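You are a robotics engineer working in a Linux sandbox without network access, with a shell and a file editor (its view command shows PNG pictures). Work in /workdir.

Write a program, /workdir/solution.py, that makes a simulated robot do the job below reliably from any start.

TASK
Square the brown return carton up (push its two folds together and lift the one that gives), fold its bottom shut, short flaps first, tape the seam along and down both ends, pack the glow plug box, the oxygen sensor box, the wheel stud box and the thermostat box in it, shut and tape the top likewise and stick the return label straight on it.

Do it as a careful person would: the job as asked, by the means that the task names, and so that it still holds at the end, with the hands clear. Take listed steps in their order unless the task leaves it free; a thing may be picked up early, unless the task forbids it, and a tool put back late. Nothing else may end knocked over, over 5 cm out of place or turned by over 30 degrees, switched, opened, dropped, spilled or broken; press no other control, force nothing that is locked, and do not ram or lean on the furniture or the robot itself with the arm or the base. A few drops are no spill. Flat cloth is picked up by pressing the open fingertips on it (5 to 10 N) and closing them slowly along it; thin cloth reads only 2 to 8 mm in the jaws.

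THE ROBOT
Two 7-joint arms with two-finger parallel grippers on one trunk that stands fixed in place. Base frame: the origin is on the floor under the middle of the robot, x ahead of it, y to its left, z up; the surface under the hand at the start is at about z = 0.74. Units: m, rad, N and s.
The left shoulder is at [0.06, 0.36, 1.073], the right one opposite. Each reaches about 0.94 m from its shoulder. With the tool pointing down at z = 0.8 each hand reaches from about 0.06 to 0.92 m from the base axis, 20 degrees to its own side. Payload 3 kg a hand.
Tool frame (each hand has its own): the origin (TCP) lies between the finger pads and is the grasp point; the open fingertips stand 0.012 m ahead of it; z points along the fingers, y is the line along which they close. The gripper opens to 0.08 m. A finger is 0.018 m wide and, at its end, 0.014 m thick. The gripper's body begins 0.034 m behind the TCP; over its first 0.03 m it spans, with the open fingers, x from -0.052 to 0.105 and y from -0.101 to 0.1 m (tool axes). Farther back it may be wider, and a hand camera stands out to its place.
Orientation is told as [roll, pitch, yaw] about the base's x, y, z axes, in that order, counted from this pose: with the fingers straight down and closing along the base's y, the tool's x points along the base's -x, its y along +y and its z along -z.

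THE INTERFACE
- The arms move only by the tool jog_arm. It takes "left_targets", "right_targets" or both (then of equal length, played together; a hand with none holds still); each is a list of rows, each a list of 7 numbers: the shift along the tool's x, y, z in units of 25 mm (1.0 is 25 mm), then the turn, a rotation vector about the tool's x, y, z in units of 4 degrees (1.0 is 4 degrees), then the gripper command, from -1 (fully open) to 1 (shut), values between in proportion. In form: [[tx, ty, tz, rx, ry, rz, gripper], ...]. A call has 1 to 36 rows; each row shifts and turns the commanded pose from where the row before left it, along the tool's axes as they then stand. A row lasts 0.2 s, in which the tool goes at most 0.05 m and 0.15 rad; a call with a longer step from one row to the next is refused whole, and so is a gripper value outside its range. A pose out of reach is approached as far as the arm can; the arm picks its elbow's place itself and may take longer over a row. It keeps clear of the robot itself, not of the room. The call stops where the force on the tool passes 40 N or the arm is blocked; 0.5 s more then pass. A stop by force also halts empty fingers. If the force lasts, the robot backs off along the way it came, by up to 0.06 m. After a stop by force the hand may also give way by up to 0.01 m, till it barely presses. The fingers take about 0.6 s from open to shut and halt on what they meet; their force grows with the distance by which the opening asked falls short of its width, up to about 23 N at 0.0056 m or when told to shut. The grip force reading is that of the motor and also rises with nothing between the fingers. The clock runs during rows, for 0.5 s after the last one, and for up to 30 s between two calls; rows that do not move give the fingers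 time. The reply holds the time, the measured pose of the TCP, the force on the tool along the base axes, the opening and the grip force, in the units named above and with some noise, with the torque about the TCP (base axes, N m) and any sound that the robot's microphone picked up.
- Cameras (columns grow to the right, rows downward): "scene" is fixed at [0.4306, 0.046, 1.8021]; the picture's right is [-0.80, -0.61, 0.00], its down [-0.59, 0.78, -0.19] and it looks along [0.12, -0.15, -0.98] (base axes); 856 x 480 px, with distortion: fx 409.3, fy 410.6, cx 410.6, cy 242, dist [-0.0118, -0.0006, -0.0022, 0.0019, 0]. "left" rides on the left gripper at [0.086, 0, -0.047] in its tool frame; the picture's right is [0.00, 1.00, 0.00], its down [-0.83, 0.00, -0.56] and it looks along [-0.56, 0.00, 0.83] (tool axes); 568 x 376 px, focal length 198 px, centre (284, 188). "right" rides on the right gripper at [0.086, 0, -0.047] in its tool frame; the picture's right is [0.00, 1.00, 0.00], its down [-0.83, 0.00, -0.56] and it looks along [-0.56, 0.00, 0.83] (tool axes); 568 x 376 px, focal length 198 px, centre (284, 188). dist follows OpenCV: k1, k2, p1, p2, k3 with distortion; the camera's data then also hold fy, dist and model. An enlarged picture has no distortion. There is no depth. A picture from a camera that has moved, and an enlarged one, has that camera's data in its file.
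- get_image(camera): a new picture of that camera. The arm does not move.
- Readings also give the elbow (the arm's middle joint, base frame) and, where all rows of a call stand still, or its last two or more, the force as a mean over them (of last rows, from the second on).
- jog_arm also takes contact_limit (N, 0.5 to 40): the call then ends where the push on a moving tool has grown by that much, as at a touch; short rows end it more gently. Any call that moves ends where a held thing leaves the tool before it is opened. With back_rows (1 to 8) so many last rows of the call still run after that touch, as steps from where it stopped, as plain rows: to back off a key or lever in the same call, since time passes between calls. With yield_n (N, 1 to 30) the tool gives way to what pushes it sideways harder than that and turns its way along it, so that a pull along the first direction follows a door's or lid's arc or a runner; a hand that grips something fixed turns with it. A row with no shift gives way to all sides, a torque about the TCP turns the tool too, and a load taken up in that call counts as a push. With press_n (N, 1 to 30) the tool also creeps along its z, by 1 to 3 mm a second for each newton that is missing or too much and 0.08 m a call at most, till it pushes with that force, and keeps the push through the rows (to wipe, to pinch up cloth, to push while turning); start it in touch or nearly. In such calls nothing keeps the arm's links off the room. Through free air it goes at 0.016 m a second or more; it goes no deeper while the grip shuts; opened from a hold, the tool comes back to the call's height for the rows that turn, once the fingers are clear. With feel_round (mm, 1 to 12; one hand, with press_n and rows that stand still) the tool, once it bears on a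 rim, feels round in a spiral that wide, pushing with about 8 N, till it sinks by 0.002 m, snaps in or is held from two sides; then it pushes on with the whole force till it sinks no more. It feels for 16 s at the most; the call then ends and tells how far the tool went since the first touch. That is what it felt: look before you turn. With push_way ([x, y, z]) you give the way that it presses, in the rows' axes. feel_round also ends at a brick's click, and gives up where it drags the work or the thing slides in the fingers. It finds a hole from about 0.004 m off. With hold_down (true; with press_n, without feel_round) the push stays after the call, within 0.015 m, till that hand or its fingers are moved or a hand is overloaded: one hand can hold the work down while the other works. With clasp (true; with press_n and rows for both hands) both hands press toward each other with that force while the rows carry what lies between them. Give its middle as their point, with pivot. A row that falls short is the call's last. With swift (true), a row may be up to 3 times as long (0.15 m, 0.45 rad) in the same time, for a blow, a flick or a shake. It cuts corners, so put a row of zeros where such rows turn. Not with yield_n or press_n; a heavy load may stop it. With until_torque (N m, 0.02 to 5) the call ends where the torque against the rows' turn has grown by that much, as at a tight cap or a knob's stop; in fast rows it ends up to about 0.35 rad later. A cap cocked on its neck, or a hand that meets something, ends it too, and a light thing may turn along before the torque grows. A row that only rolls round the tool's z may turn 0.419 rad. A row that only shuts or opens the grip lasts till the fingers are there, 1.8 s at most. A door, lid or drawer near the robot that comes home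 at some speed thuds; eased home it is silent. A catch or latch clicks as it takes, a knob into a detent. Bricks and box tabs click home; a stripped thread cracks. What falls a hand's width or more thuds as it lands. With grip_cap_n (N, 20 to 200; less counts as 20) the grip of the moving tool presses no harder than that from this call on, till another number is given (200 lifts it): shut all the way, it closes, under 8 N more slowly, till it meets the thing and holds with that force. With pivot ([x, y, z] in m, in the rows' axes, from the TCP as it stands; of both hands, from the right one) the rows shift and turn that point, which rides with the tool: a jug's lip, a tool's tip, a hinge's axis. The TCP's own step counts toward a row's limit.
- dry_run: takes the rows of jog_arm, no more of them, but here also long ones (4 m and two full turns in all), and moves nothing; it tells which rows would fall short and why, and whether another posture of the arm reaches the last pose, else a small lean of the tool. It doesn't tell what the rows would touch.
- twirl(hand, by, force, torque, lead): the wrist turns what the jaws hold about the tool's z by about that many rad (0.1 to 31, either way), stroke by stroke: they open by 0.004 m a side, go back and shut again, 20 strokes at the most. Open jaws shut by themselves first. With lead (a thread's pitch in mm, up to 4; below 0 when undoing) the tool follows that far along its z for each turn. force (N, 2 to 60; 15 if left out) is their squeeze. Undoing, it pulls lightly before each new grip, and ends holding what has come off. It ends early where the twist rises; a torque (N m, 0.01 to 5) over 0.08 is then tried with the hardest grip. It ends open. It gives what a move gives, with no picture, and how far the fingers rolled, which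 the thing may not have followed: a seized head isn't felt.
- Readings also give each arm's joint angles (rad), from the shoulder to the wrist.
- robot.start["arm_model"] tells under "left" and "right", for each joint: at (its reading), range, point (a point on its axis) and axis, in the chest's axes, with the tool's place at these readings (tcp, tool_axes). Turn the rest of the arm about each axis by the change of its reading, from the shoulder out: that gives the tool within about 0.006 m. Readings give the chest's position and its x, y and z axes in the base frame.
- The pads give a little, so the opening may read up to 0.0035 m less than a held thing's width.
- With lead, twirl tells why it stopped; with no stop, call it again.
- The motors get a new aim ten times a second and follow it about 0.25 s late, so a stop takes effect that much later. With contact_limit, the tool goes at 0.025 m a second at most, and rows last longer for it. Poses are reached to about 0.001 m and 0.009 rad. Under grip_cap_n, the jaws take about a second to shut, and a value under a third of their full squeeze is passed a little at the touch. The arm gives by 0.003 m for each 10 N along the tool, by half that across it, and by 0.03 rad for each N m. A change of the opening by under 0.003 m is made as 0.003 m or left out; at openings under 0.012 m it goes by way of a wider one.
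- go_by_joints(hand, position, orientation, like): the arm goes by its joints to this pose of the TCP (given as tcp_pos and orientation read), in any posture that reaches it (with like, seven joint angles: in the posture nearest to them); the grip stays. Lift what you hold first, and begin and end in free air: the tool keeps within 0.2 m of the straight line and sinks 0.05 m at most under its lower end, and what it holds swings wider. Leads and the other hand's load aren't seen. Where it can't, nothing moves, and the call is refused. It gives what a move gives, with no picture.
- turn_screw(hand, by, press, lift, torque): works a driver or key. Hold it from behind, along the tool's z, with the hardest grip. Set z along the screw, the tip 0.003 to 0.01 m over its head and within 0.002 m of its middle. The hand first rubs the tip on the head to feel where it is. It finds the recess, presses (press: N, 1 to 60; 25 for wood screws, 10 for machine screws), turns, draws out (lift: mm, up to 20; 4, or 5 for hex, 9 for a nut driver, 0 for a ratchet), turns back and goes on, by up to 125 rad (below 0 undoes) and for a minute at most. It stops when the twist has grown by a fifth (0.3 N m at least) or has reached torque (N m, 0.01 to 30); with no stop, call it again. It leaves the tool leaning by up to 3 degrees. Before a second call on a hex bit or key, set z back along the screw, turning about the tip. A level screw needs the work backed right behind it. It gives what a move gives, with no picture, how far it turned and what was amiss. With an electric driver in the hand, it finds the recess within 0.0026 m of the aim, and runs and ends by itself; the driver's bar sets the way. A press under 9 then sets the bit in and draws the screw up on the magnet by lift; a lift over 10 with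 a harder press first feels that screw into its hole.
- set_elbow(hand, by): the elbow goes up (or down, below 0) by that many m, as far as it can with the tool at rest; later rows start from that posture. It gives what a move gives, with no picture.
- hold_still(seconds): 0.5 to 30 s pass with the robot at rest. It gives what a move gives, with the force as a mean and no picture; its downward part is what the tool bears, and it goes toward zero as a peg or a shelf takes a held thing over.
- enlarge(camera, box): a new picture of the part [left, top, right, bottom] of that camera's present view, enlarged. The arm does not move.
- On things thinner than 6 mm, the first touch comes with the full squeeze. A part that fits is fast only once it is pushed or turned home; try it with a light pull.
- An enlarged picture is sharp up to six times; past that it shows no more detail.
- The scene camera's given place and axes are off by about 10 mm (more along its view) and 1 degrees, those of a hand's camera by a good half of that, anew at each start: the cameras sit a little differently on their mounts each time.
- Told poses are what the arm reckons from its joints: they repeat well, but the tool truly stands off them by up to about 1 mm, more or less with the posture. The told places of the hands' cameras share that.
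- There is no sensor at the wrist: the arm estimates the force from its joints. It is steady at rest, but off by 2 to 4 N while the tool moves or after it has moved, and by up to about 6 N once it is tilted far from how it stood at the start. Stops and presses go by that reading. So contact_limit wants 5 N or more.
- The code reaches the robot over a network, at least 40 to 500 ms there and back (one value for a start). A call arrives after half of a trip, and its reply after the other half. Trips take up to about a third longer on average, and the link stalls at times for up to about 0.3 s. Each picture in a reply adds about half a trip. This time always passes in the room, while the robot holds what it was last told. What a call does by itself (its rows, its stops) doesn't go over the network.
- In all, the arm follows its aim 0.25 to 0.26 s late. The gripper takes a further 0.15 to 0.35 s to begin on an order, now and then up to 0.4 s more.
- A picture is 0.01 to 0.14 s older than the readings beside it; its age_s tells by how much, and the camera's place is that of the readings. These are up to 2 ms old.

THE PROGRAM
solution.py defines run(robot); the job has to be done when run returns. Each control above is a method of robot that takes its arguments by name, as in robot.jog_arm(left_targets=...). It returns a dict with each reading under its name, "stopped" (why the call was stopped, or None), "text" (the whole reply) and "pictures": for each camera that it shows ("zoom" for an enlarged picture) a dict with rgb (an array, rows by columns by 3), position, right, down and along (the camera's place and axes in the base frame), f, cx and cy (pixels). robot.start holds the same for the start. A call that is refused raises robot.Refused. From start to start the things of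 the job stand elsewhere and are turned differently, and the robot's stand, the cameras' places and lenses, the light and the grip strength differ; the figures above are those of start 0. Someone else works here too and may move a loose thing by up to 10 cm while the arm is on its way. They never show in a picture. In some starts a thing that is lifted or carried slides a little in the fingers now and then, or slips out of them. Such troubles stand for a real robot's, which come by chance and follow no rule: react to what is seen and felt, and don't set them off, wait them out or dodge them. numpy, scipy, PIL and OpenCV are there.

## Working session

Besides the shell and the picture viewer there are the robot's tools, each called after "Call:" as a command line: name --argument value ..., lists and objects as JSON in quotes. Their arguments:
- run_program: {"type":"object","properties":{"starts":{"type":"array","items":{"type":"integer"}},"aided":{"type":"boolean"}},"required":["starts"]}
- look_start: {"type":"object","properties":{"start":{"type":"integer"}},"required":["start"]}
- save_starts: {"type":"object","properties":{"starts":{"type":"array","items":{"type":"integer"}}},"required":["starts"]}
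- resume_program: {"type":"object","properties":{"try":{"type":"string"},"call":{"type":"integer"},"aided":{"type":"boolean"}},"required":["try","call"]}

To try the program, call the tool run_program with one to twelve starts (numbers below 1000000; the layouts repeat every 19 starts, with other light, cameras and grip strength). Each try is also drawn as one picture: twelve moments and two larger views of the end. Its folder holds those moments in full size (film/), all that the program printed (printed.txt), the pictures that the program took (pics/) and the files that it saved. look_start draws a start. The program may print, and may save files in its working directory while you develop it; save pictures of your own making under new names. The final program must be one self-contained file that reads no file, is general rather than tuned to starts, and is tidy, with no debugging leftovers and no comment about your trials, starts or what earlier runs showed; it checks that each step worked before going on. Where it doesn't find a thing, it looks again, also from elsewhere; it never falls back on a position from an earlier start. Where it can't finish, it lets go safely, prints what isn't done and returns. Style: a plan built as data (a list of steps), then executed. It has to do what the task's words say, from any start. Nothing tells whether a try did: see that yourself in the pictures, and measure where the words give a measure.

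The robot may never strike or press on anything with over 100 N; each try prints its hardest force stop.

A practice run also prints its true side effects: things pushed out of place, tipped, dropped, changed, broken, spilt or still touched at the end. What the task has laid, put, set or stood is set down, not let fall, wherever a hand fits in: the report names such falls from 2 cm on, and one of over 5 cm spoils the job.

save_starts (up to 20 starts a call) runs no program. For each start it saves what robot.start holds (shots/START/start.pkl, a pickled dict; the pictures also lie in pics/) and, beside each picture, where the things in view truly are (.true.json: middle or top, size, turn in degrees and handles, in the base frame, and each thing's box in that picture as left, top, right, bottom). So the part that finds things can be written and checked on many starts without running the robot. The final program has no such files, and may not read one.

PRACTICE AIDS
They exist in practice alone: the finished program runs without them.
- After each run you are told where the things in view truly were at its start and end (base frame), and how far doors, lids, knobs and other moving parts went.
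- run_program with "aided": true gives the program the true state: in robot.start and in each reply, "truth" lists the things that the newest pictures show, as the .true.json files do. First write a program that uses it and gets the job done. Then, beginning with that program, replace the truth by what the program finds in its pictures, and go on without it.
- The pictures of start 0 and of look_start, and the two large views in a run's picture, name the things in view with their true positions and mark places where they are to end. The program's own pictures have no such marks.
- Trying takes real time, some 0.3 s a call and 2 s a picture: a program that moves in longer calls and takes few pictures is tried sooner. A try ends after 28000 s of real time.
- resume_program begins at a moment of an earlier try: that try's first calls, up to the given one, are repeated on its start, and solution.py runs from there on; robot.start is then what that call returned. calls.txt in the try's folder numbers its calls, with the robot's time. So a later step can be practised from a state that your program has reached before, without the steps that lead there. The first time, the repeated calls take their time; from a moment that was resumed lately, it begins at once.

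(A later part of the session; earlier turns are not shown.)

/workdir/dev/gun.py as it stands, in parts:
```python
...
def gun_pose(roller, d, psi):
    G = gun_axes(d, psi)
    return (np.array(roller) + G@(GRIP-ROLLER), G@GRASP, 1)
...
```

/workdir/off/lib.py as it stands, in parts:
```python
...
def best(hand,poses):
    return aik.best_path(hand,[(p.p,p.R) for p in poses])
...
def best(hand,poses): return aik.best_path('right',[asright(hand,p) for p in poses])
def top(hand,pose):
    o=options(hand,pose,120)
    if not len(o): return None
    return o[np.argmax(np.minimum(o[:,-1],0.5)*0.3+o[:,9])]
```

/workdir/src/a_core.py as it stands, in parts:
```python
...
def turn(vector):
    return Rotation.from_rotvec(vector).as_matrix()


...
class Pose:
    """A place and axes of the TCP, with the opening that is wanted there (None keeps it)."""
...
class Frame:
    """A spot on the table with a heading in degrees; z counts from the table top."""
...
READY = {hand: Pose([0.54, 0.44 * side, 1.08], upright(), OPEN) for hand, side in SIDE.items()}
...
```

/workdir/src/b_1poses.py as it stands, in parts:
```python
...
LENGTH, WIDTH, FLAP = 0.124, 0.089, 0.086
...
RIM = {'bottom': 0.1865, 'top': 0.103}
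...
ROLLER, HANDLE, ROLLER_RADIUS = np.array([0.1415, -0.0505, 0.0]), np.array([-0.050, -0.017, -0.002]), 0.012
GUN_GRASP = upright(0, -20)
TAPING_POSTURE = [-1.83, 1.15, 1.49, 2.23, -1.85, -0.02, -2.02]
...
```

```bash
cd /workdir; cat src/z_dev.py; cat src/t1.py src/t2.py; cat off/lib.py; cat dev/L dev/M dev/P
```

```text
# ---------------------------------------------------------------- DEV
import pickle, traceback
def log(*a):
    with open('log.txt', 'a') as f: print(*a, file=f)
class Spy:
    """Counts calls, logs moves."""
    def __init__(s, robot): s._r = robot; s.n = 0; s.Refused = robot.Refused; s.start = robot.start; s.truth = {}; s.k = 0; s.note(robot.start)
    def note(s, o):
        for t in o.get('truth') or []: s.truth[t['name'].replace('brown return ', '')] = t
    def __getattr__(s, name):
        def call(**kw):
            try: o = getattr(s._r, name)(**kw)
            except s.Refused as e: log('   REFUSED', name, str(e)[:200]); raise
            s.n += 1; s.note(o); s.last = o
            extra = [l for l in o['text'].split('\n') if l and not l.startswith(('t:', 'left_', 'right_', 'chest', 'stops so', 'left joints allow', 'right joints allow', 'every row'))]
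            if extra and name not in ('get_image', 'enlarge'): log(f'#{s.n}   !{name}', ' | '.join(extra)[:260])
            return o
        return call
def say(job, tag, hands=('left', 'right')):
    A = job.arms; s = f'#{job.robot.n} t={A.now["t"]:.0f} {tag}'
    for h in hands:
        e = (A.pose(h).p-A.aim[h].p)*1000
        s += f' | {h[0]} e={np.round(e).astype(int).tolist()} F={np.round(A.force(h)).astype(int).tolist()} g={A.gap(h)*1000:.1f}'
    log(s.replace(', ', ','), '@@', *[np.round(A.now[h+'_joint angles'], 1).tolist() for h in hands])
def snap(job, name=None, at=None, size=0.5, cam='scene', show=('carton',)):
    R = job.robot
    o = R.get_image(camera=cam); p = o['pictures'][cam]; T = o.get('truth') or []
    if at is not None and name:
        d = at-p['position']; z = d@p['along']; u, v = p['cx']+p['f']*(d@p['right'])/z, p['cy']+p['f']*(d@p['down'])/z; half = p['f']*size/2/z; H, W = p['rgb'].shape[:2]
        p = R.enlarge(camera=cam, box=[int(x) for x in (max(0, u-half*W/H), max(0, v-half), min(W, u+half*W/H), min(H, v+half))])['pictures']['zoom']
    if name: cv2.imwrite(name+'.png', p['rgb'][:, :, ::-1] if cam == 'scene' else p['rgb'][::-1, ::-1, ::-1])
    s = []
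    for t in T:
        n = t['name']
        if not any(w in n for w in show) or ('inside' in n and 'inside' not in show): continue
        if 'now' in t:
            if abs(t['now']) > 2.5 and not n.endswith(('back wall', 'right wall')): s.append(''.join(w[0] for w in n.split()[3:])+'=%.0f' % t['now'])
        else:
            c = np.array(t.get('centre') or t['top']); c = job.carton.local(c) if getattr(job, 'carton', None) else c
            if c[1] < 0.2 or 'box' not in n or 'all' in show: s.append(f"{n.replace('brown return ', '').replace('carton in', 'in').split()[0]}={np.round(c*1000).astype(int).tolist()}/{t['yaw']:.0f}/{t.get('tilt', '')}")
    log(f'#{R.n}   S', name or '', ' '.join(sorted(s)).replace(', ', ','))
def dev_run(robot, script):
    job = Job(Spy(robot))
    try: script(job)
    except Exception: log(traceback.format_exc()[-700:])
    log('END', job.robot.n)
def mark(job): log('RESUME', job.robot.n, 't=%.1f' % job.arms.now['t'])
def tframe(job, name, dyaw=0):
    t = job.robot.truth[name]; return Frame(t['centre'], t['yaw']+dyaw)
def tblocks(job, but=None):
    return [Block(tframe(job, n), job.robot.truth[n]['size']) for n in [*BOXES, 'label feeder'] if n != but and n in job.robot.truth]
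def tcarton(job):
    t = job.robot.truth['carton inside']; job.carton = Frame(t.get('centre') or t['top'], t['yaw']+90)
def again(job, step, *args):
    for k in range(3):
        try: return step(job, *args)
        except Trouble as e:
            log('retry', e); job.arms.move(left=job.arms.aim['left'].opened(0.07).raised(0.1)); snap(job, show=('box',), cam='left')
    raise Trouble('thrice')
def run(robot): dev_run(robot, script)
def tframe(job, name, dyaw=0):
    t = job.robot.truth[name]; return Frame(t['centre'], t['yaw']+dyaw)
def tblocks(job, but=None):
    return [Block(tframe(job, n), job.robot.truth[n]['size']) for n in [*BOXES, 'label feeder'] if n != but and n in job.robot.truth]
def shift_box(job, name, xy, yaw=0):
    for k in range(3):
        try: return shift_box1(job, name, xy, yaw)
        except Trouble as e:
            log('retry', e); job.arms.move(left=job.arms.aim['left'].opened(OPEN)); snap(job, show=('box',), cam='left')
def shift_box1(job, name, xy, yaw=0):
    A = job.arms; f = tframe(job, name); size = BOXES[name]; h = size[2]
    opts = [f.pose([0, 0, h-0.005], upright(a), OPEN) for a in (0, 90, 180, 270) if size[1 if a % 180 == 0 else 0] < 0.07]
    opts = [g for g in opts if wrist_room('left', g) > 20]
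    g = max(opts, key=lambda g: min(0.03, clearance([g], tblocks(job, name))) + wrist_room('left', g)*1e-5)
    log(name, 'room', clearance([g], tblocks(job, name)))
    A.travel(0.15, left=g.raised(0.06)); A.move(left=g, step=0.02); A.move(left=g.opened(0)); say(job,'grip',['left'])
    to = Pose([*xy, g.p[2]+0.001], upright(yaw), 0)
    A.travel(0.13, left=to.raised(0.02)); A.move(left=to, step=0.008); A.move(left=to.opened(OPEN)); lifted(job, 0.08, 'left')
def script(job):
    job.station = Frame([0.595, -0.175], 10)
    shift_box(job, 'wheel stud box', (0.56, 0.30)); shift_box(job, 'glow plug box', (0.68, 0.14))
    blank = tframe(job, 'carton', 90); goal = job.station.shifted(0.0, 0.04)
    slide_blank(job, blank, goal); job.carton = goal; snap(job, show=('carton', 'box'))
    square_up(job, goal); snap(job)
    log('RESUME', job.robot.n)
    tumble(job, WIDTH, MIDDLE_TO_FLAP_END, (0, 0.015), -45)
    log('RESUME', job.robot.n)
    fold_short_flaps(job, 'bottom', 150, 10)
    fold_long_flaps(job, 'bottom')
    park(job, 'right')
    log('RESUME', job.robot.n)
def run(robot): dev_run(robot, script)
def script(job):
    job.station = job.carton = Frame([0.596, -0.182], 10)
    job.arms.move(right=Pose([0.55, -0.6, 1.0], upright(), OPEN)); snap(job, cam='right', show=('gun',))
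    take_gun(job, tframe(job, 'red tape gun')); mark(job)
    tape(job, 'top'); put_gun_back(job); job.arms.straighten('left', 'right'); park(job); mark(job)
    snap(job, 'taped', job.carton.at(0, 0, 0.1), 0.4, show=('gun', 'carton', 'label'))
import sys, glob, numpy as np
src=''.join(open(f).read()+'\n' for f in ['/workdir/src/a_core.py']+sorted(glob.glob('/workdir/src/b_*.py'))+sorted(glob.glob('/workdir/src/c_*.py')))
exec(compile(src,'src','exec'))
sys.path.insert(0,'/workdir/dev')
import aik
np.set_printoptions(precision=2,suppress=True,linewidth=200)
def options(hand,pose,n=36):
    Q,m=aik.solve(hand,pose.p,pose.R,n); k=(Q[:,1]>=0)&(Q[:,9]>0.95); return np.c_[Q[k][:,:10],m[k]]
def best(hand,poses):
    return aik.best_path(hand,[(p.p,p.R) for p in poses])
MIR=np.diag([1.,-1,1])
def asright(hand,pose): return (pose.p,pose.R) if hand=='right' else (MIR@pose.p,MIR@pose.R@MIR)
def options(hand,pose,n=36):
    Q,m=aik.solve('right',*asright(hand,pose),n); k=(Q[:,1]>=0)&(Q[:,9]>0.95); return np.c_[Q[k][:,:10],m[k]]
def best(hand,poses): return aik.best_path('right',[asright(hand,p) for p in poses])
def top(hand,pose):
    o=options(hand,pose,120)
    if not len(o): return None
    return o[np.argmax(np.minimum(o[:,-1],0.5)*0.3+o[:,9])]
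#!/bin/bash
# show the newest run's log (short form); L -v for long
d=$(ls -d /workdir/runs/*/ | tail -1)
if [ "$1" = "-v" ]; then cat $d/log.txt; else sed 's/ @@.*//' $d/log.txt; fi
/workdir/dev/R
#!/bin/bash
# montage of the newest run: M cols width names...
rm -f /workdir/view/a.png; d=$(ls -d /workdir/runs/*/ | tail -1); c=$1; w=$2; shift 2; cd $d
fs=""; for n in "$@"; do fs="$fs $n.png"; done
/workdir/dev/mont.py /workdir/view/a.png $c $w $fs
#!/usr/bin/env python3
# crops of the newest run's program pictures: P cols scale x0 y0 x1 y1 idx... (idx into sorted scene pics, negative from the end)
import cv2,numpy as np,glob,sys
d=sorted(glob.glob('/workdir/runs/*/'))[-1]
fs=sorted(glob.glob(d+'pics/*_scene.png'))
c=int(sys.argv[1]); s=float(sys.argv[2]); x0,y0,x1,y1=map(int,sys.argv[3:7])
ims=[cv2.resize(cv2.imread(fs[int(i)])[y0:y1,x0:x1],None,fx=s,fy=s,interpolation=cv2.INTER_CUBIC) for i in sys.argv[7:]]
while len(ims)%c: ims.append(np.zeros_like(ims[0]))
cv2.imwrite('/workdir/view/a.png',np.vstack([np.hstack(ims[i:i+c]) for i in range(0,len(ims),c)]))
```

```bash
cd /workdir; cat dev/aik.py dev/R dev/e14.py dev/ortho.py dev/layouts.py; ls runs | tail -5; ls runs/065*; sed 's/ @@/ @@/' runs/065*/log.txt; cat runs/065*/calls.txt | tail -30
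```

```text
import numpy as np, sys
sys.path.insert(0,'/workdir/dev')
from base0 import *
exec(open('/workdir/dev/gun.py').read())
LO=np.array([-2.86,-1.73,-2.86,0.10,-2.86,-0.58,-3.65]); HI=np.array([2.86,1.73,2.86,3.04,2.86,3.12,2.08])
def RZ(a): c,s=np.cos(a),np.sin(a); o=np.zeros_like(a); return np.stack([np.stack([c,-s,o],-1),np.stack([s,c,o],-1),np.stack([o,o,o+1],-1)],-2)
def RY(a): c,s=np.cos(a),np.sin(a); o=np.zeros_like(a); return np.stack([np.stack([c,o,s],-1),np.stack([o,o+1,o],-1),np.stack([-s,o,c],-1)],-2)
U=np.array([0.0825,0,0.316]); V=np.array([-0.0825,0,0.384])
def wrap(a,lo): return (a-lo)%(2*np.pi)+lo
def solve(h,p,R,n=120):
    q7=np.linspace(LO[6],HI[6],n); R6=R@RZ(-q7); w=p-R6@np.array([-0.088,0,0.207])-SHOULDER[h]
    c=((w*w).sum(1)-U@U-V@V)/(2*np.linalg.norm(U)*np.linalg.norm(V))
    q4=np.arccos(np.clip(c,-1,1))+np.arctan2(U[0],U[2])-np.arctan2(V[0],V[2])
    v4=RY(-q4)@U+V; v6=np.einsum('nji,nj->ni',R6,w); r=np.hypot(v6[:,0],v6[:,2]); ok=(abs(c)<1)&(abs(v4[:,2])<r); out=[]
    for s in (1,-1):
        q6=wrap(np.arctan2(-v6[:,0],v6[:,2])+s*np.arccos(np.clip(v4[:,2]/r,-1,1)),-1.87)
        v5=np.einsum('nij,nj->ni',RY(q6),v6); q5=wrap(np.arctan2(v4[:,1],v4[:,0])-np.arctan2(v5[:,1],v5[:,0]),-np.pi)
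        R3=R6@RY(-q6)@RZ(-q5)@RY(-q4)
        for t in (1,-1):
            q2=t*np.arccos(np.clip(R3[:,2,2],-1,1)); q1=np.arctan2(t*R3[:,1,2],t*R3[:,0,2]); q3=np.arctan2(t*R3[:,2,1],-t*R3[:,2,0])
            out.append(np.column_stack([q1,q2,q3,q4,q5,q6,q7,SHOULDER[h]+R3@U,SHOULDER[h]+w])[ok])
    Q=np.vstack(out); m=np.minimum(Q[:,:7]-LO,HI-Q[:,:7]).min(1)
    return Q[m>0],m[m>0]
def dense(path,step=0.02,turn=0.08):
    out=[path[0][:2]]
    for a,b in zip(path,path[1:]):
        rv=Rot.from_matrix(a[1].T@b[1]).as_rotvec(); n=max(1,int(np.ceil(max(np.linalg.norm(b[0]-a[0])/step,np.linalg.norm(rv)/turn))))
        out+=[(a[0]+(b[0]-a[0])*i/n,a[1]@Rot.from_rotvec(rv*i/n).as_matrix()) for i in range(1,n+1)]
    return out
def best_path(h,path,zmin=0.95):
    P=dense(path); layers=[]
    for p,R in P:
        Q,m=solve(h,p,R,240); k=Q[:,9]>zmin; Q,m=Q[k],m[k]
        if not len(Q): return None
        pen=0.02/(m+0.02)**2*0.05
        if not layers: cost=pen; back=None
        else:
            d=np.abs(Q[:,None,:7]-layers[-1][0][None,:,:7]); c=(d**2).sum(2)+np.where(d.max(2)>0.45,1e3,0)+layers[-1][2][None]
            back=c.argmin(1); cost=c.min(1)+pen
        layers.append((Q,m,cost,back))
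    i=layers[-1][2].argmin(); tot=layers[-1][2][i]; out=[]
    for Q,m,cost,back in layers[::-1]:
        out.append(np.r_[Q[i],m[i]]); i=back[i] if back is not None else 0
    return tot,np.array(out[::-1])
def tape_path(C, top):
    d = C.R[:, 1]; G = lambda y, z, psi: gun_pose(C.p(0, y, z), d, psi)
    return [G(-0.16, top-0.04, -55), G(-0.135, top, -55), G(-0.12, top+0.012, 10), G(0, top+0.012, 10), G(0.12, top+0.012, 10),
            G(0.14, top+0.01, 45), G(0.14, top, 72), G(0.135, top-0.045, 72)]
if __name__=='__main__':
    np.set_printoptions(precision=2,suppress=True,linewidth=200)
    for xs in (0.5,0.58,0.66):
      for ys in (-0.28,-0.18):
        for top in (0.1885,0.109):
            r=best_path('right',tape_path(Fr([xs,ys],0),top))
            if r is None: print(xs,ys,top,None); continue
            c,Q=r; print(xs,ys,top,'cost %.1f margin %.2f'%(c,Q[:,-1].min()),Q[0,:7],Q[len(Q)//2,:7],Q[-1,:7],'elbow',Q[0,7:10],Q[-1,7:10])
#!/bin/bash
# print the call number offset of the newest run
d=$(ls -d /workdir/runs/*/ | tail -1); n=$(grep -c . $d/calls.txt); e=$(grep END $d/log.txt | cut -d' ' -f2); echo "offset $((n-e)) ($(basename $d))"
def lab_pose(L, x, z, tilt, g=None, y=0):
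    R = L.R@frame([np.cos(tilt*D), 0, -np.sin(tilt*D)], [np.sin(tilt*D), 0, np.cos(tilt*D)])
    return (L.p(x, y, z) - R[:, 2]*0.012, R, g)
def lab(b, name, at, size=0.2):
    zoom_at(b, 'right', name, at, size)
    log(name, [t for t in b.reply['truth'] if 'label' in t['name']])
def run(robot):
    b = Bot(robot)
    L = Fr([0.705, 0.145], 0); at = L.p(-0.03, 0, 0.085)
    b.go(left=[lab_pose(L, -0.10, 0.2, 40, 0.4), lab_pose(L, -0.07, 0.082, 40)], tag='pre')
    b.go(left=lab_pose(L, -0.040, 0.075, 40), step=0.008, tag='in'); lab(b, 'a1', at, 0.14)
    b.go(left=lab_pose(L, -0.040, 0.075, 40, 1), tag='shut'); lab(b, 'a2', at, 0.14)
    b.go(left=lab_pose(L, -0.050, 0.095, 40, 1), step=0.004, tag='lift'); lab(b, 'a3', at, 0.14)
    b.go(left=lab_pose(L, -0.06, 0.13, 40, 1), step=0.006, tag='lift'); lab(b, 'a4', at+[0, 0, 0.02], 0.14)
    b.go(left=lab_pose(L, -0.06, 0.19, 40, 1), step=0.006, tag='lift'); lab(b, 'a5', at+[0, 0, 0.06], 0.16)
    b.pic('left', 'a6')
    log('RESUME', b.n)
import numpy as np, cv2, pickle, sys
sys.path.insert(0,'/workdir/dev')
from base0 import project
def ortho(p, o, ex, ey, W, H, res, grid=0.01):
    u,v=np.meshgrid((np.arange(W)-W/2)*res,(np.arange(H)-H/2)*res)
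    X=np.array(o)+u[...,None]*np.array(ex)+v[...,None]*np.array(ey)
    m=project(p,X).astype(np.float32)
    im=cv2.remap(np.ascontiguousarray(p['rgb'][:,:,::-1]),m[...,0],m[...,1],cv2.INTER_CUBIC)
    im=np.clip(255*(im/255.)**0.7,0,255).astype(np.uint8)
    if grid:
        k=grid/res
        for i in range(-100,100):
            x=int(round(W/2+i*k)); y=int(round(H/2+i*k))
            big=i%5==0
            if 0<=x<W:
                cv2.line(im,(x,0),(x,14 if big else 6),(0,255,255))
                if big: cv2.putText(im,str(int(round(i*grid*1000))),(x-10,28),0,0.4,(0,255,255))
            if 0<=y<H:
                cv2.line(im,(0,y),(14 if big else 6,y),(0,255,255))
                if big: cv2.putText(im,str(int(round(-i*grid*1000))),(16,y+4),0,0.4,(0,255,255))
            for j in range(-100,100,5):
                yy=int(round(H/2+j*k))
                if big and 0<=x<W and 0<=yy<H: cv2.drawMarker(im,(x,yy),(0,255,255),cv2.MARKER_CROSS,5)
    return im
import json,glob,numpy as np,cv2,pickle,sys
sys.path.insert(0,'/workdir/dev')
from ortho import ortho
tiles=[]; res=0.0036
for s in range(19):
    T={}
    for f in glob.glob(f'/workdir/shots/{s}/pics/*.true.json'):
        for t in json.load(open(f))['things']: T[t['name']]=t
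    p=pickle.load(open(f'/workdir/shots/{s}/start.pkl','rb'))['pictures']['scene']
    W,H=390,260
    u,v=np.meshgrid(np.arange(W),np.arange(H)); X=np.stack([1.15-v*res,0.55-u*res,np.full(u.shape,0.74)],-1)
    d=X-p['position']; x=d@p['right']/(d@p['along']); y=d@p['down']/(d@p['along'])
    im=cv2.remap(p['rgb'][:,:,::-1],(p['cx']+p['f']*x).astype('f4'),(p['cy']+p.get('fy',p['f'])*y).astype('f4'),cv2.INTER_LINEAR)
    im=np.clip(im*1.5,0,255).astype(np.uint8).copy()
    def P(x,y): return (int((0.55-y)/res),int((1.15-x)/res))
    for x in (0.4,0.6,0.8):
        for y in (0.2,0,-0.2,-0.4,-0.6): cv2.circle(im,P(x,y),2,(255,0,255),-1)
    cv2.putText(im,str(s),(5,20),0,0.7,(0,255,255),2)
    tiles.append(im)
tiles.append(np.full_like(im,255))
cv2.imwrite('/workdir/view/a.png',np.vstack([np.hstack(tiles[i:i+5]) for i in range(0,20,5)]))
061_start12
062_start12
063_start12
064_start12
065_start12
calls.txt
film.png
log.txt
printed.txt
solution.py
#3   S  red=[84,-438,29]/29/0
#8 t=573 gun | r e=[0,-2,0] F=[-2,1,-6] g=22.1 @@ [-0.8, 0.9, 0.4, 1.7, 0.0, 0.5, -1.1]
RESUME 9 t=575.5
#12 t=584 hold | l e=[2,0,8] F=[-2,1,15] g=78.5 @@ [0.2, 0.7, 0.5, 1.8, -0.1, 0.3, -0.8]
#13   S  bbf=90 btf=90 carton=[87,-2,52]/-80/90 fbf=90 ftf=89 lbf=90 ltf=90 lw=91 rtf=90
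   REFUSED go_by_joints it found no way there; nothing moved
#15   S  red=[2,-314,338]/99/91
RESUME 15 t=591.4
#16 t=595 [-0.148,0.061,-50.0] rips=0 | r e=[0,0,0] F=[-1,4,-7] g=22.1 @@ [-0.5, 0.4, 0.1, 2.2, 2.1, 1.0, 1.3]
#17   !jog_arm heard: rip
#17 t=596 [-0.13,0.061,-50.0] rips=1 | r e=[0,-4,1] F=[0,-2,-7] g=22.1 @@ [-0.5, 0.4, 0.1, 2.3, 2.2, 1.0, 1.2]
#18   !jog_arm heard: rip
#18 t=598 [-0.13,0.097,-50.0] rips=1 | r e=[0,-2,0] F=[1,1,-7] g=22.4 @@ [-0.5, 0.3, 0.1, 2.3, 2.1, 1.0, 1.3]
#19   !jog_arm heard: rip
#20 t=608 [-0.117,0.119,10.0] rips=1 | r e=[-1,-1,0] F=[0,2,-7] g=22.1 @@ [-1.2, -0.4, 1.3, 2.4, 2.9, 0.4, 0.4]
#21   !jog_arm heard: rip, rip
#21 t=612 [-0.01,0.11,10.0] rips=2 | r e=[-1,0,7] F=[-1,1,11] g=23.1 @@ [-1.1, -0.9, 1.5, 2.4, 2.9, 0.3, 1.0]
#25   S  bbf=90 btf=90 carton=[87,-2,52]/-80/90 fbf=90 ftf=90 ltf=90 lw=91 rtf=90
#26   !jog_arm heard: rip, rip, rip, rip
#26 t=624 [0.117,0.11,10.0] rips=4 | r e=[-1,-1,7] F=[-1,-1,15] g=23.1 @@ [-1.1, -1.2, 1.7, 2.2, 2.6, 0.1, 1.5]
#27   !jog_arm right hand out of reach, approached as far as the arm can: row 36 (row 36: joint 5, 6 at its end (1 is at the shoulder); short by 0.007 m and 0.035 rad)
594, in tape
    roll((0.120, top + 0.004, 10), (wall - 0.002, top + 0.002, 40), (wall + 0.005, rim + 0.002, 70))
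    ~~~~^^^^^^^^^^^^^^^^^^^^^^^^^^^^^^^^^^^^^^^^^^^^^^^^^^^^^^^^^^^^^^^^^^^^^^^^^^^^^^^^^^^^^^^^^^^^
  File "solution.py", line 578, in roll
    arms.move(right=[gun_pose(carton, *w) for w in way], step=step, swing=0.07)
    ~~~~~~~~~^^^^^^^^^^^^^^^^^^^^^^^^^^^^^^^^^^^^^^^^^^^^^^^^^^^^^^^^^^^^^^^^^^
  File "solution.py", line 188, in move
    raise Trouble('a move was cut short: ' + why)
<run_path>.Trouble: a move was cut short: right hand out of reach, approached as far as the arm can: row 36 (row 36: joint 5, 6 at its end (1 is at the shoulder); short by 0.007 m and 0.035 rad)

END 27
308 561.3 s jog_arm
309 561.4 s get_image
310 561.5 s enlarge
311 562.6 s hold_still
312 564.6 s jog_arm
313 564.8 s get_image
314 564.9 s dry_run
315 568.2 s jog_arm
316 569.8 s jog_arm
317 571.7 s jog_arm
318 573.1 s jog_arm
319 575.5 s jog_arm
320 575.6 s dry_run
321 581.3 s jog_arm
322 584.1 s jog_arm
323 584.2 s get_image
324 591.4 s go_by_joints
325 591.5 s get_image
326 594.7 s jog_arm
327 596.3 s jog_arm
328 598.3 s jog_arm
329 606.1 s jog_arm
330 607.9 s jog_arm
331 612.5 s jog_arm
332 614.6 s jog_arm
333 614.7 s dry_run
334 618.9 s jog_arm
335 619.0 s get_image
336 624.1 s jog_arm
337 631.9 s jog_arm
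```

View /workdir/start0/pics/000_scene.png

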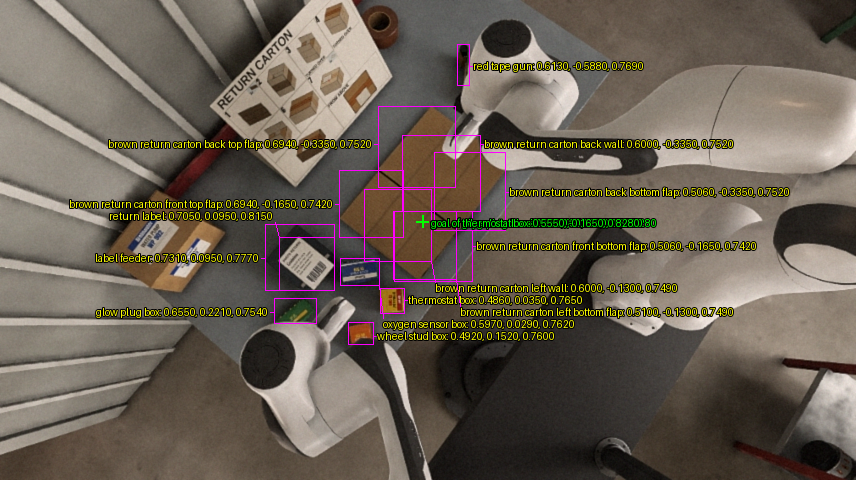

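```bash
cd /workdir; grep -h "@@" runs/050*/log.txt runs/049*/log.txt runs/048*/log.txt runs/047*/log.txt | cut -c1-170 | head -60; cat dev/kin.py | head -40; python3 -c "
import pickle;s=pickle.load(open('shots/0/start.pkl','rb'));print(s.keys());print(s['arm_model']['right']);print({k:(v if k!='rgb' else v.shape) for k,v in s['pictures']['scene'].items()})"
```

```text
#3 t=241 pin | l e=[3,1,8] F=[-2,4,14] g=79.6 @@ [0.5, 0.8, 0.4, 1.3, -0.4, 1.1, -0.5]
#6 t=243 [0.13,0.176,70.0] rips=1 | r e=[-1,1,1] F=[0,5,-6] g=22.1 @@ [0.1, 0.7, 1.0, 2.0, -2.2, 1.6, -2.1]
#7 t=245 [0.13,0.142,70.0] rips=1 | r e=[0,1,0] F=[1,4,-8] g=22.1 @@ [0.2, 0.7, 0.9, 2.0, -2.2, 1.6, -2.1]
#8 t=248 [0.256,0.166,70.0] rips=0 | r e=[0,0,0] F=[-2,0,-5] g=22.1 @@ [0.7, 0.8, 0.7, 1.5, -2.0, 1.6, -2.2]
#14 t=260 [0.08,0.25,10.0] rips=0 | r e=[0,1,1] F=[-2,2,-8] g=22.1 @@ [-0.1, -0.3, 0.5, 2.2, -1.9, 0.2, -1.2]
#16 t=267 gun over | r e=[2,1,2] F=[-2,2,-5] g=22.1 @@ [0.3, 0.8, -0.9, 1.6, 1.1, 1.1, -1.5]
#18 t=271 gun down | r e=[4,0,3] F=[-2,2,-2] g=22.1 @@ [0.1, 1.1, -0.7, 1.6, 1.3, 0.9, -1.7]
#29 t=286 clasp | l e=[2,0,0] F=[-2,1,0] g=49.6 | r e=[2,0,1] F=[0,4,-3] g=50.0 @@ [1.2, 0.5, -0.6, 2.1, 2.7, 0.6, -3.5] [2.1, -0.6, -2.2, 2.2, 1.2, 0.6, -3.4]
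#31 t=288 clasp | l e=[2,3,0] F=[-2,5,0] g=49.6 | r e=[2,-3,1] F=[-1,-2,-3] g=50.0 @@ [1.3, 0.6, -0.6, 2.1, 2.7, 0.6, -3.5] [2.1, -0.6, -2.2, 2.2, 1.2, 0.6, -3.4]
#33 t=288 clasp | l e=[3,6,-1] F=[-3,9,-1] g=49.6 | r e=[3,-6,1] F=[1,-6,-4] g=50.0 @@ [1.3, 0.6, -0.6, 2.1, 2.7, 0.6, -3.5] [2.1, -0.6, -2.2, 2.2, 1.2, 0.6, -3.4]
#35 t=294 rolled | l e=[3,6,-1] F=[-1,8,2] g=49.6 | r e=[4,-5,3] F=[2,-8,0] g=50.0 @@ [0.7, 0.9, -0.4, 1.6, 1.5, 1.4, -1.5] [2.5, -1.2, -2.3, 1.3, 0.0, 1.7, -1.3]
#37 t=295 down | l e=[2,5,0] F=[-2,9,1] g=49.6 | r e=[4,-6,2] F=[1,-6,-3] g=50.0 @@ [0.7, 0.9, -0.4, 1.6, 1.5, 1.4, -1.5] [2.5, -1.2, -2.3, 1.3, 0.0, 1.7, -1.3]
#45 t=308 pinch | l e=[3,1,1] F=[-3,0,-2] g=0.0 | r e=[2,0,1] F=[-1,1,-2] g=0.0 @@ [2.2, 1.4, -1.2, 2.2, -0.3, 0.2, 2.0] [1.7, 0.8, -1.4, 2.7, 2.7, 0.7, -2.1]
#3 t=241 pin | l e=[3,1,8] F=[-2,4,14] g=79.6 @@ [0.5, 0.8, 0.4, 1.3, -0.4, 1.1, -0.5]
#6 t=243 [0.13,0.176,70.0] rips=1 | r e=[-1,1,1] F=[0,5,-6] g=22.1 @@ [0.1, 0.7, 1.0, 2.0, -2.2, 1.6, -2.1]
#7 t=245 [0.13,0.142,70.0] rips=1 | r e=[0,1,0] F=[1,4,-8] g=22.1 @@ [0.2, 0.7, 0.9, 2.0, -2.2, 1.6, -2.1]
#8 t=248 [0.256,0.166,70.0] rips=0 | r e=[0,0,0] F=[-2,0,-5] g=22.1 @@ [0.7, 0.8, 0.7, 1.5, -2.0, 1.6, -2.2]
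#14 t=258 [0.166,0.206,65.0] rips=0 | r e=[0,0,0] F=[-1,2,-6] g=22.1 @@ [0.4, 0.5, 0.8, 1.9, -1.9, 1.4, -2.1]
#15 t=262 [0.11,0.228,10.0] rips=0 | r e=[1,1,0] F=[-2,4,-6] g=22.1 @@ [-0.1, -0.2, 0.6, 2.3, -1.9, 0.3, -1.2]
#16 t=264 [-0.12,0.228,10.0] rips=0 | r e=[1,0,1] F=[-1,2,-7] g=22.1 @@ [0.5, -0.2, -0.4, 2.2, -2.9, 0.1, -0.5]
#17 t=268 [-0.2,0.24,-30.0] rips=0 | r e=[1,1,1] F=[-1,3,-7] g=22.1 @@ [1.5, -0.9, -1.7, 1.9, -2.5, -0.2, -1.1]
#3 t=241 pin | l e=[3,1,8] F=[0,1,14] g=79.6 @@ [0.5, 0.8, 0.4, 1.3, -0.3, 1.1, -0.5]
#6 t=243 [0.13,0.176,70.0] rips=1 | r e=[-1,2,1] F=[-1,6,-6] g=22.1 @@ [0.1, 0.7, 1.0, 2.0, -2.2, 1.6, -2.1]
#7 t=245 [0.13,0.142,70.0] rips=1 | r e=[0,1,0] F=[-1,5,-8] g=22.1 @@ [0.2, 0.7, 0.9, 2.0, -2.2, 1.6, -2.1]
#8 t=248 [0.256,0.166,70.0] rips=0 | r e=[0,0,0] F=[0,1,-6] g=22.1 @@ [0.7, 0.8, 0.7, 1.5, -2.0, 1.6, -2.2]
#14 t=263 [-0.2,0.24,-30.0] rips=0 | r e=[1,0,0] F=[-1,5,-6] g=22.1 @@ [1.5, -0.9, -1.7, 1.9, -2.7, -0.2, -0.9]
#5 t=146 long | l e=[1,-1,5] F=[3,-4,7] g=79.9 | r e=[-1,0,4] F=[-4,-2,8] g=79.9 @@ [1.5, 0.6, -0.7, 2.0, 0.0, 0.1, -0.4] [-0.3, 1.0, 0.9, 1.2, -0.3, 1.7, -1.2]
#17 t=173 gun | r e=[0,0,0] F=[-1,3,-6] g=22.1 @@ [-1.0, 0.9, 0.6, 1.7, -0.3, 0.5, -0.9]
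#21 t=184 hold | l e=[1,1,8] F=[1,0,16] g=77.9 @@ [2.9, -1.0, -2.0, 1.8, -0.9, 0.7, -0.2]
#25 t=191 [-0.148,0.144,-50.0] rips=0 | r e=[0,0,0] F=[1,5,-6] g=22.1 @@ [-1.7, 1.5, 1.3, 2.1, -2.0, -0.1, -1.9]
#26 t=192 [-0.13,0.144,-50.0] rips=1 | r e=[0,-4,0] F=[0,-3,-7] g=22.1 @@ [-1.7, 1.6, 1.3, 2.1, -2.2, 0.0, -1.8]
#27 t=194 [-0.13,0.18,-50.0] rips=1 | r e=[0,-2,-1] F=[1,1,-8] g=22.4 @@ [-1.7, 1.5, 1.4, 2.2, -2.1, 0.0, -1.8]
#29 t=204 [-0.117,0.202,10.0] rips=1 | r e=[-1,-1,1] F=[0,3,-7] g=22.1 @@ [-1.7, 1.1, 1.9, 2.5, -2.3, 0.7, -1.8]
#30 t=208 [-0.01,0.194,10.0] rips=3 | r e=[-1,0,7] F=[2,1,11] g=22.1 @@ [-1.4, 1.0, 1.9, 2.5, -2.3, 0.9, -1.7]
#35 t=220 [0.117,0.194,10.0] rips=3 | r e=[-1,1,6] F=[3,4,15] g=22.1 @@ [-1.1, 0.8, 1.9, 2.4, -2.2, 1.1, -1.5]
#37 t=230 [0.141,0.188,70.0] rips=0 | r e=[-2,1,1] F=[-1,2,-5] g=22.1 @@ [0.1, 0.7, 1.1, 2.0, -2.2, 1.7, -2.2]
import numpy as np, pickle, sys
sys.path.insert(0,'/workdir/dev')
from base0 import *
S0=pickle.load(open('/workdir/shots/0/start.pkl','rb'))
M=S0['arm_model']
CH=np.array([0,0,1.0731])
def rod(a,t):
    K=np.array([[0,-a[2],a[1]],[a[2],0,-a[0]],[-a[1],a[0],0]])
    return np.eye(3)+np.sin(t)*K+(1-np.cos(t))*K@K
class Arm:
    def __init__(s,h):
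        m=M[h]; s.at=np.array(m['at']); s.ax=np.array(m['axis']); s.ax/=np.linalg.norm(s.ax,axis=1)[:,None]
        s.pt=np.array(m['point'])+CH; s.rng=np.array(m['range']); s.tcp=np.array(m['tcp'])+CH; s.R=Rot.from_matrix(np.array(m['tool_axes']).T).as_matrix()
    def fk(s,q):
        R=np.eye(3); t=np.zeros(3); A=[];P=[]
        for i in range(7):
            a=R@s.ax[i]; p=R@s.pt[i]+t; A.append(a); P.append(p)
            Q=rod(a,q[i]-s.at[i]); R=Q@R; t=Q@(t-p)+p
        return R@s.tcp+t, R@s.R, np.array(A), np.array(P)
    def ik(s,p,R,q0,it=60,home=0.05):
        q=np.array(q0,float); mid=s.at
        for k in range(it):
            x,Q,A,P=s.fk(q)
            e=np.r_[p-x,0.3*Rot.from_matrix(R@Q.T).as_rotvec()]
            J=np.vstack([np.cross(A,x-P).T,0.3*A.T])
            Ji=J.T@np.linalg.inv(J@J.T+1e-5*np.eye(6))
            lo=q-s.rng[:,0]; hi=s.rng[:,1]-q
            g=np.maximum(0,0.4-lo)-np.maximum(0,0.4-hi)+home*(mid-q)*np.array([1,1,1,0,0,0,0])
            dq=Ji@e+(np.eye(7)-Ji@J)@g*(0.5 if k<it-8 else 0)
            dq*=min(1,0.3/np.abs(dq).max()) if np.abs(dq).max()>0 else 1
            q=np.clip(q+dq,s.rng[:,0],s.rng[:,1])
        x,Q,A,P=s.fk(q)
        err=np.linalg.norm(p-x)+0.3*np.linalg.norm(Rot.from_matrix(R@Q.T).as_rotvec())
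        return q,err,min((q-s.rng[:,0]).min(),(s.rng[:,1]-q).min()),P
    def path(s,poses,q0=None,n=6,show=True):
        q=s.at.copy() if q0 is None else np.array(q0); p0,R0_,_,_=s.fk(q); worst=0
        for w in poses:
            p,R=np.array(w[0],float),w[1]; rv=Rot.from_matrix(R0_.T@R).as_rotvec(); me=0
            for i in range(1,n+1):
                q,err,mar,P=s.ik(p0+(p-p0)*i/n,R0_@Rot.from_rotvec(rv*i/n).as_matrix(),q,it=14); me=max(me,err)
dict_keys(['stopped', 'text', 't', 'left_tcp_pos', 'left_orientation', 'left_wrist_force', 'left_ft_torque', 'left_finger_gap', 'left_gripper_force', 'left_joint angles', 'left_elbow', 'right_tcp_pos', 'right_orientation', 'right_wrist_force', 'right_ft_torque', 'right_finger_gap', 'right_gripper_force', 'right_joint angles', 'right_elbow', 'chest position', 'chest axes', 'pictures', 'arm_model'])
{'at': [0.01902, -0.06021, 0.00105, 2.32809, 0.0, 0.87354, 0.02007], 'range': [[-2.86234, 2.86234], [-1.72788, 1.72788], [-2.86234, 2.86234], [0.10472, 3.03687], [-2.86234, 2.86234], [-0.57596, 3.12414], [-3.64774, 2.07694]], 'point': [[0.06, -0.36, 0.0], [0.06, -0.36, 0.0], [0.041, -0.3604, 0.3154], [0.1233, -0.3587, 0.3204], [0.4706, -0.3517, 0.1371], [0.4706, -0.3517, 0.1371], [0.5586, -0.35, 0.0301]], 'axis': [[0.0, 0.0, 1.0], [-0.019, 0.9998, 0.0], [-0.0601, -0.0011, 0.9982], [-0.0201, 0.9998, -0.0001], [0.7666, 0.0153, -0.642], [-0.0201, 0.9998, -0.0001], [0.0002, -0.0001, -1.0]], 'slides': [False, False, False, False, False, False, False], 'tcp': [0.5587, -0.35, -0.0699], 'tool_axes': [[-1.0, 0.0, -0.0002], [0.0, 1.0, -0.0001], [0.0002, -0.0001, -1.0]]}
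{'position': array([0.4306, 0.046 , 1.8021]), 'right': array([-0.7951, -0.6065,  0.    ]), 'down': array([-0.5949,  0.7799, -0.1944]), 'along': array([ 0.1179, -0.1546, -0.9809]), 'f': 409.3, 'cx': 410.6, 'cy': 242.0, 'fy': 410.6, 'dist': array([-0.0118, -0.0006, -0.0022,  0.0019,  0.    ]), 'model': 'radial', 'age_s': 0.064, 'rgb': (480, 856, 3)}
```

```bash
cd /workdir/off; cat >> lib.py <<'E'
import pickle
_M=pickle.load(open('/workdir/shots/0/start.pkl','rb'))['arm_model']
def fk(hand,q,pts=False):
    m=_M[hand]; R=np.eye(3); t=np.zeros(3); P=[]
    for a,p,at,qq in zip(m['axis'],m['point'],m['at'],q):
        a=R@a; p=R@p+t; P.append(p+[0,0,1.073]); Q=turn(a/np.linalg.norm(a)*(qq-at)); R=Q@R; t=Q@(t-p)+p
    po=Pose(R@m['tcp']+t+[0,0,1.073],R@Rotation.from_matrix(np.array(m['tool_axes']).T).as_matrix())
    return (po,np.array(P)) if pts else po
E
cat > a5.py <<'E'
from lib import *
def gunpts(po):
    G=po.R@GUN_GRASP.T
    return [po.p+G@(np.array(x)-HANDLE) for x in (ROLLER,[-0.153,-0.017,0])]
q0=np.array([-0.16,0.0,0,2.1,0,1.05,-0.16]); q1=np.array(TAPING_POSTURE)
print(top('right',READY['right']))
a,b=fk('right',q0).p,fk('right',q1).p
for k in np.linspace(0,1,11):
    po,P=fk('right',q0+(q1-q0)*k,True); d=po.p-a; u=(b-a)/np.linalg.norm(b-a)
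    print('%.1f'%k,po.p,'dev %.2f'%np.linalg.norm(d-u*np.clip(d@u,0,np.linalg.norm(b-a))),po.R[:,2],*gunpts(po),'elbow',P[3],'wrist',P[5])
for xs in (0.53,0.58,0.63,0.66):
  for ys in (-0.26,-0.2,-0.14,-0.08):
    for rim in RIM.values():
        C=Frame([xs,ys],10); top_,wall=rim+ROLLER_RADIUS,LENGTH+ROLLER_RADIUS
        W=[(-0.20,0.24,-30),(-wall-0.03,rim+0.02,-50),(-wall,rim-0.042,-50),(-wall,rim,-50),(-wall,top_,-25),(-0.117,top_,10),(0.117,top_,10),(wall,top_,40),(wall,rim,70),(wall,rim-0.045,70),(wall+0.12,rim-0.02,70)]
        r=best('right',[gun_pose(C,*w) for w in W])
        if r is None: print(xs,ys,rim,None); continue
        c,Q=r; print(xs,ys,rim,'cost %.1f margin %.2f'%(c,Q[:,-1].min()),Q[0,:7],Q[-1,:7],'minelbow %.2f'%Q[:,9].min())
E
python3 a5.py
```

```text
[ 2.16  0.27 -2.37  2.25  0.21  1.09 -0.33  0.09 -0.31  1.39  0.49]
0.0 [ 0.6  -0.45  1.06] dev 0.00 [-0.01  0.   -1.  ] [ 0.78 -0.48  0.99] [ 0.5  -0.45  1.1 ] elbow [ 0.14 -0.37  1.39] wrist [ 0.51 -0.43  1.27]
0.1 [ 0.6  -0.48  1.  ] dev 0.07 [-0.04 -0.13 -0.99] [ 0.78 -0.47  0.93] [ 0.51 -0.5   1.04] elbow [ 0.17 -0.39  1.38] wrist [ 0.52 -0.45  1.21]
0.2 [ 0.61 -0.5   0.95] dev 0.13 [-0.05 -0.2  -0.98] [ 0.77 -0.44  0.86] [ 0.53 -0.54  1.  ] elbow [ 0.2  -0.41  1.36] wrist [ 0.53 -0.46  1.15]
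0.3 [ 0.61 -0.51  0.9 ] dev 0.17 [-0.01 -0.21 -0.98] [ 0.75 -0.4   0.81] [ 0.55 -0.57  0.95] elbow [ 0.22 -0.44  1.35] wrist [ 0.53 -0.48  1.1 ]
0.4 [ 0.62 -0.5   0.86] dev 0.21 [ 0.06 -0.18 -0.98] [ 0.72 -0.35  0.78] [ 0.58 -0.58  0.91] elbow [ 0.23 -0.48  1.33] wrist [ 0.52 -0.49  1.06]
0.5 [ 0.63 -0.48  0.84] dev 0.22 [ 0.16 -0.09 -0.98] [ 0.68 -0.31  0.77] [ 0.62 -0.58  0.89] elbow [ 0.23 -0.52  1.31] wrist [ 0.51 -0.5   1.04]
0.6 [ 0.64 -0.47  0.85] dev 0.21 [ 0.3   0.02 -0.95] [ 0.65 -0.28  0.79] [ 0.65 -0.56  0.89] elbow [ 0.21 -0.56  1.28] wrist [ 0.51 -0.52  1.02]
0.7 [ 0.65 -0.45  0.88] dev 0.19 [ 0.47  0.14 -0.87] [ 0.62 -0.27  0.82] [ 0.68 -0.54  0.93] elbow [ 0.19 -0.59  1.26] wrist [ 0.5  -0.53  1.02]
0.8 [ 0.66 -0.45  0.94] dev 0.13 [ 0.64  0.24 -0.73] [ 0.61 -0.28  0.86] [ 0.7  -0.53  1.  ] elbow [ 0.16 -0.62  1.24] wrist [ 0.49 -0.55  1.04]
0.9 [ 0.66 -0.47  1.02] dev 0.07 [ 0.79  0.3  -0.53] [ 0.61 -0.32  0.91] [ 0.69 -0.53  1.09] elbow [ 0.11 -0.65  1.22] wrist [ 0.47 -0.58  1.06]
1.0 [ 0.63 -0.49  1.11] dev 0.00 [ 0.9   0.33 -0.29] [ 0.61 -0.37  0.96] [ 0.64 -0.55  1.2 ] elbow [ 0.06 -0.66  1.2 ] wrist [ 0.44 -0.61  1.1 ]
0.53 -0.26 0.1865 cost 1.1 margin 0.20 [-2.1   1.22  1.62  2.44 -0.78  0.07 -3.12] [ 0.15  1.    1.27  2.03 -2.31  2.   -2.21] minelbow 1.07
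0.53 -0.26 0.103 cost 1.3 margin 0.16 [-1.88  0.94  1.47  1.92 -2.67 -0.41 -1.04] [ 0.26  1.07  1.1   1.98 -2.34  1.99 -2.09] minelbow 1.06
0.53 -0.2 0.1865 cost 0.9 margin 0.28 [-1.93  0.91  1.52  2.13 -2.39 -0.28 -1.3 ] [ 0.35  1.04  1.17  1.8  -2.3   1.96 -2.26] minelbow 1.10
0.53 -0.2 0.103 cost 1.2 margin 0.13 [-1.93  0.92  1.53  2.11 -2.46 -0.28 -1.23] [ 0.45  1.11  1.02  1.75 -2.3   1.93 -2.14] minelbow 1.03
0.53 -0.14 0.1865 cost 0.9 margin 0.21 [-1.94  0.98  1.62  2.27 -2.35 -0.1  -1.35] [ 0.57  1.06  1.03  1.52 -2.26  1.88 -2.31] minelbow 1.07
0.53 -0.14 0.103 cost 1.8 margin 0.04 [-1.94  0.99  1.61  2.28 -2.31 -0.1  -1.4 ] [ 0.64  1.17  0.93  1.47 -2.28  1.85 -2.21] minelbow 1.00
0.53 -0.08 0.1865 cost 1.0 margin 0.12 [-1.9   1.08  1.69  2.37 -2.35  0.09 -1.35] [ 0.77  1.2   0.99  1.17 -2.33  1.82 -2.43] minelbow 1.04
0.53 -0.08 0.103 cost 1021.7 margin 0.11 [ 1.76  0.85 -2.06  2.6   2.21  1.14  1.82] [ 1.79  1.36 -0.98  1.11 -0.61  1.   -2.4 ] minelbow 1.10
0.58 -0.26 0.1865 cost 1.0 margin 0.21 [-1.93  1.18  1.57  2.3  -0.78  0.05 -3.1 ] [ 0.14  0.98  1.21  1.95 -2.33  1.88 -2.24] minelbow 1.07
0.58 -0.26 0.103 cost 1.3 margin 0.15 [-1.69  0.94  1.38  1.76 -2.69 -0.42 -0.99] [ 0.25  1.05  1.04  1.9  -2.36  1.87 -2.12] minelbow 1.05
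0.58 -0.2 0.1865 cost 0.8 margin 0.27 [-1.74  0.9   1.42  1.97 -2.38 -0.29 -1.28] [ 0.34  1.02  1.11  1.71 -2.32  1.84 -2.28] minelbow 1.09
0.58 -0.2 0.103 cost 1.2 margin 0.12 [-1.74  0.91  1.44  1.95 -2.48 -0.28 -1.18] [ 0.44  1.09  0.95  1.66 -2.31  1.81 -2.16] minelbow 1.03
0.58 -0.14 0.1865 cost 0.8 margin 0.21 [-1.76  0.96  1.53  2.1  -2.37 -0.11 -1.3 ] [ 0.57  1.06  0.95  1.43 -2.25  1.76 -2.33] minelbow 1.07
0.58 -0.14 0.103 cost 1.9 margin 0.03 [-1.76  0.97  1.52  2.12 -2.31 -0.1  -1.37] [ 0.64  1.16  0.85  1.37 -2.27  1.73 -2.24] minelbow 1.01
0.58 -0.08 0.1865 cost 1.0 margin 0.13 [-1.73  1.05  1.61  2.22 -2.34  0.08 -1.35] [ 0.79  1.2   0.88  1.04 -2.27  1.68 -2.45] minelbow 1.05
0.58 -0.08 0.103 cost 1021.6 margin 0.12 [ 1.64  0.71 -1.92  2.44  2.22  1.04  1.77] [ 1.64  1.39 -0.94  0.97 -0.66  1.   -2.43] minelbow 1.08
0.63 -0.26 0.1865 cost 1.0 margin 0.20 [-1.77  1.18  1.51  2.15 -0.76  0.05 -3.1 ] [ 0.14  0.96  1.13  1.85 -2.35  1.76 -2.26] minelbow 1.07
0.63 -0.26 0.103 cost 1.5 margin 0.11 [-1.5   0.95  1.28  1.56 -2.73 -0.45 -0.92] [ 0.26  1.04  0.97  1.8  -2.37  1.74 -2.14] minelbow 1.05
0.63 -0.2 0.1865 cost 0.7 margin 0.24 [-1.54  0.89  1.3   1.77 -2.43 -0.31 -1.18] [ 0.35  1.02  1.03  1.61 -2.32  1.72 -2.31] minelbow 1.10
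0.63 -0.2 0.103 cost 1.1 margin 0.13 [-1.54  0.89  1.3   1.77 -2.43 -0.31 -1.18] [ 0.46  1.09  0.87  1.55 -2.31  1.69 -2.19] minelbow 1.03
0.63 -0.14 0.1865 cost 0.7 margin 0.22 [-1.56  0.92  1.41  1.92 -2.39 -0.15 -1.23] [ 0.57  1.1   0.92  1.31 -2.29  1.66 -2.38] minelbow 1.07
0.63 -0.14 0.103 cost 1.7 margin 0.04 [-1.57  0.93  1.41  1.94 -2.31 -0.14 -1.32] [ 0.68  1.17  0.73  1.24 -2.22  1.59 -2.26] minelbow 1.01
0.63 -0.08 0.1865 cost 0.9 margin 0.15 [-1.55  1.01  1.51  2.04 -2.33  0.04 -1.32] [ 0.81  1.29  0.86  0.84 -2.31  1.56 -2.52] minelbow 1.05
0.63 -0.08 0.103 cost 1015.0 margin 0.01 [-1.54  0.81  1.58  2.4   0.02 -0.39 -3.46] [ 0.91  1.42  0.71  0.68 -2.24  1.48 -2.45] minelbow 1.02
0.66 -0.26 0.1865 cost 1.0 margin 0.19 [-1.67  1.16  1.48  2.06 -0.69  0.05 -3.15] [ 0.14  0.98  1.1   1.78 -2.37  1.7  -2.28] minelbow 1.06
0.66 -0.26 0.103 cost 1.8 margin 0.08 [-1.37  0.97  1.22  1.42 -2.75 -0.48 -0.87] [ 0.29  1.02  0.89  1.72 -2.34  1.65 -2.14] minelbow 1.05
0.66 -0.2 0.1865 cost 0.8 margin 0.21 [-1.41  0.9   1.24  1.63 -2.52 -0.34 -1.06] [ 0.35  1.03  1.    1.54 -2.33  1.66 -2.33] minelbow 1.10
0.66 -0.2 0.103 cost 1.1 margin 0.14 [-1.41  0.89  1.22  1.64 -2.46 -0.34 -1.11] [ 0.46  1.11  0.84  1.48 -2.32  1.62 -2.21] minelbow 1.03
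0.66 -0.14 0.1865 cost 0.7 margin 0.23 [-1.44  0.9   1.33  1.79 -2.4  -0.18 -1.18] [ 0.58  1.12  0.87  1.22 -2.28  1.58 -2.4 ] minelbow 1.08
0.66 -0.14 0.103 cost 1.5 margin 0.05 [-1.44  0.9   1.33  1.8  -2.38 -0.18 -1.2 ] [ 0.66  1.23  0.76  1.15 -2.28  1.55 -2.31] minelbow 1.01
0.66 -0.08 0.1865 cost 1.0 margin 0.16 [-1.44  0.98  1.44  1.92 -2.33  0.   -1.3 ] [ 0.89  1.38  0.8   0.6  -2.28  1.44 -2.6 ] minelbow 1.06
0.66 -0.08 0.103 None
```

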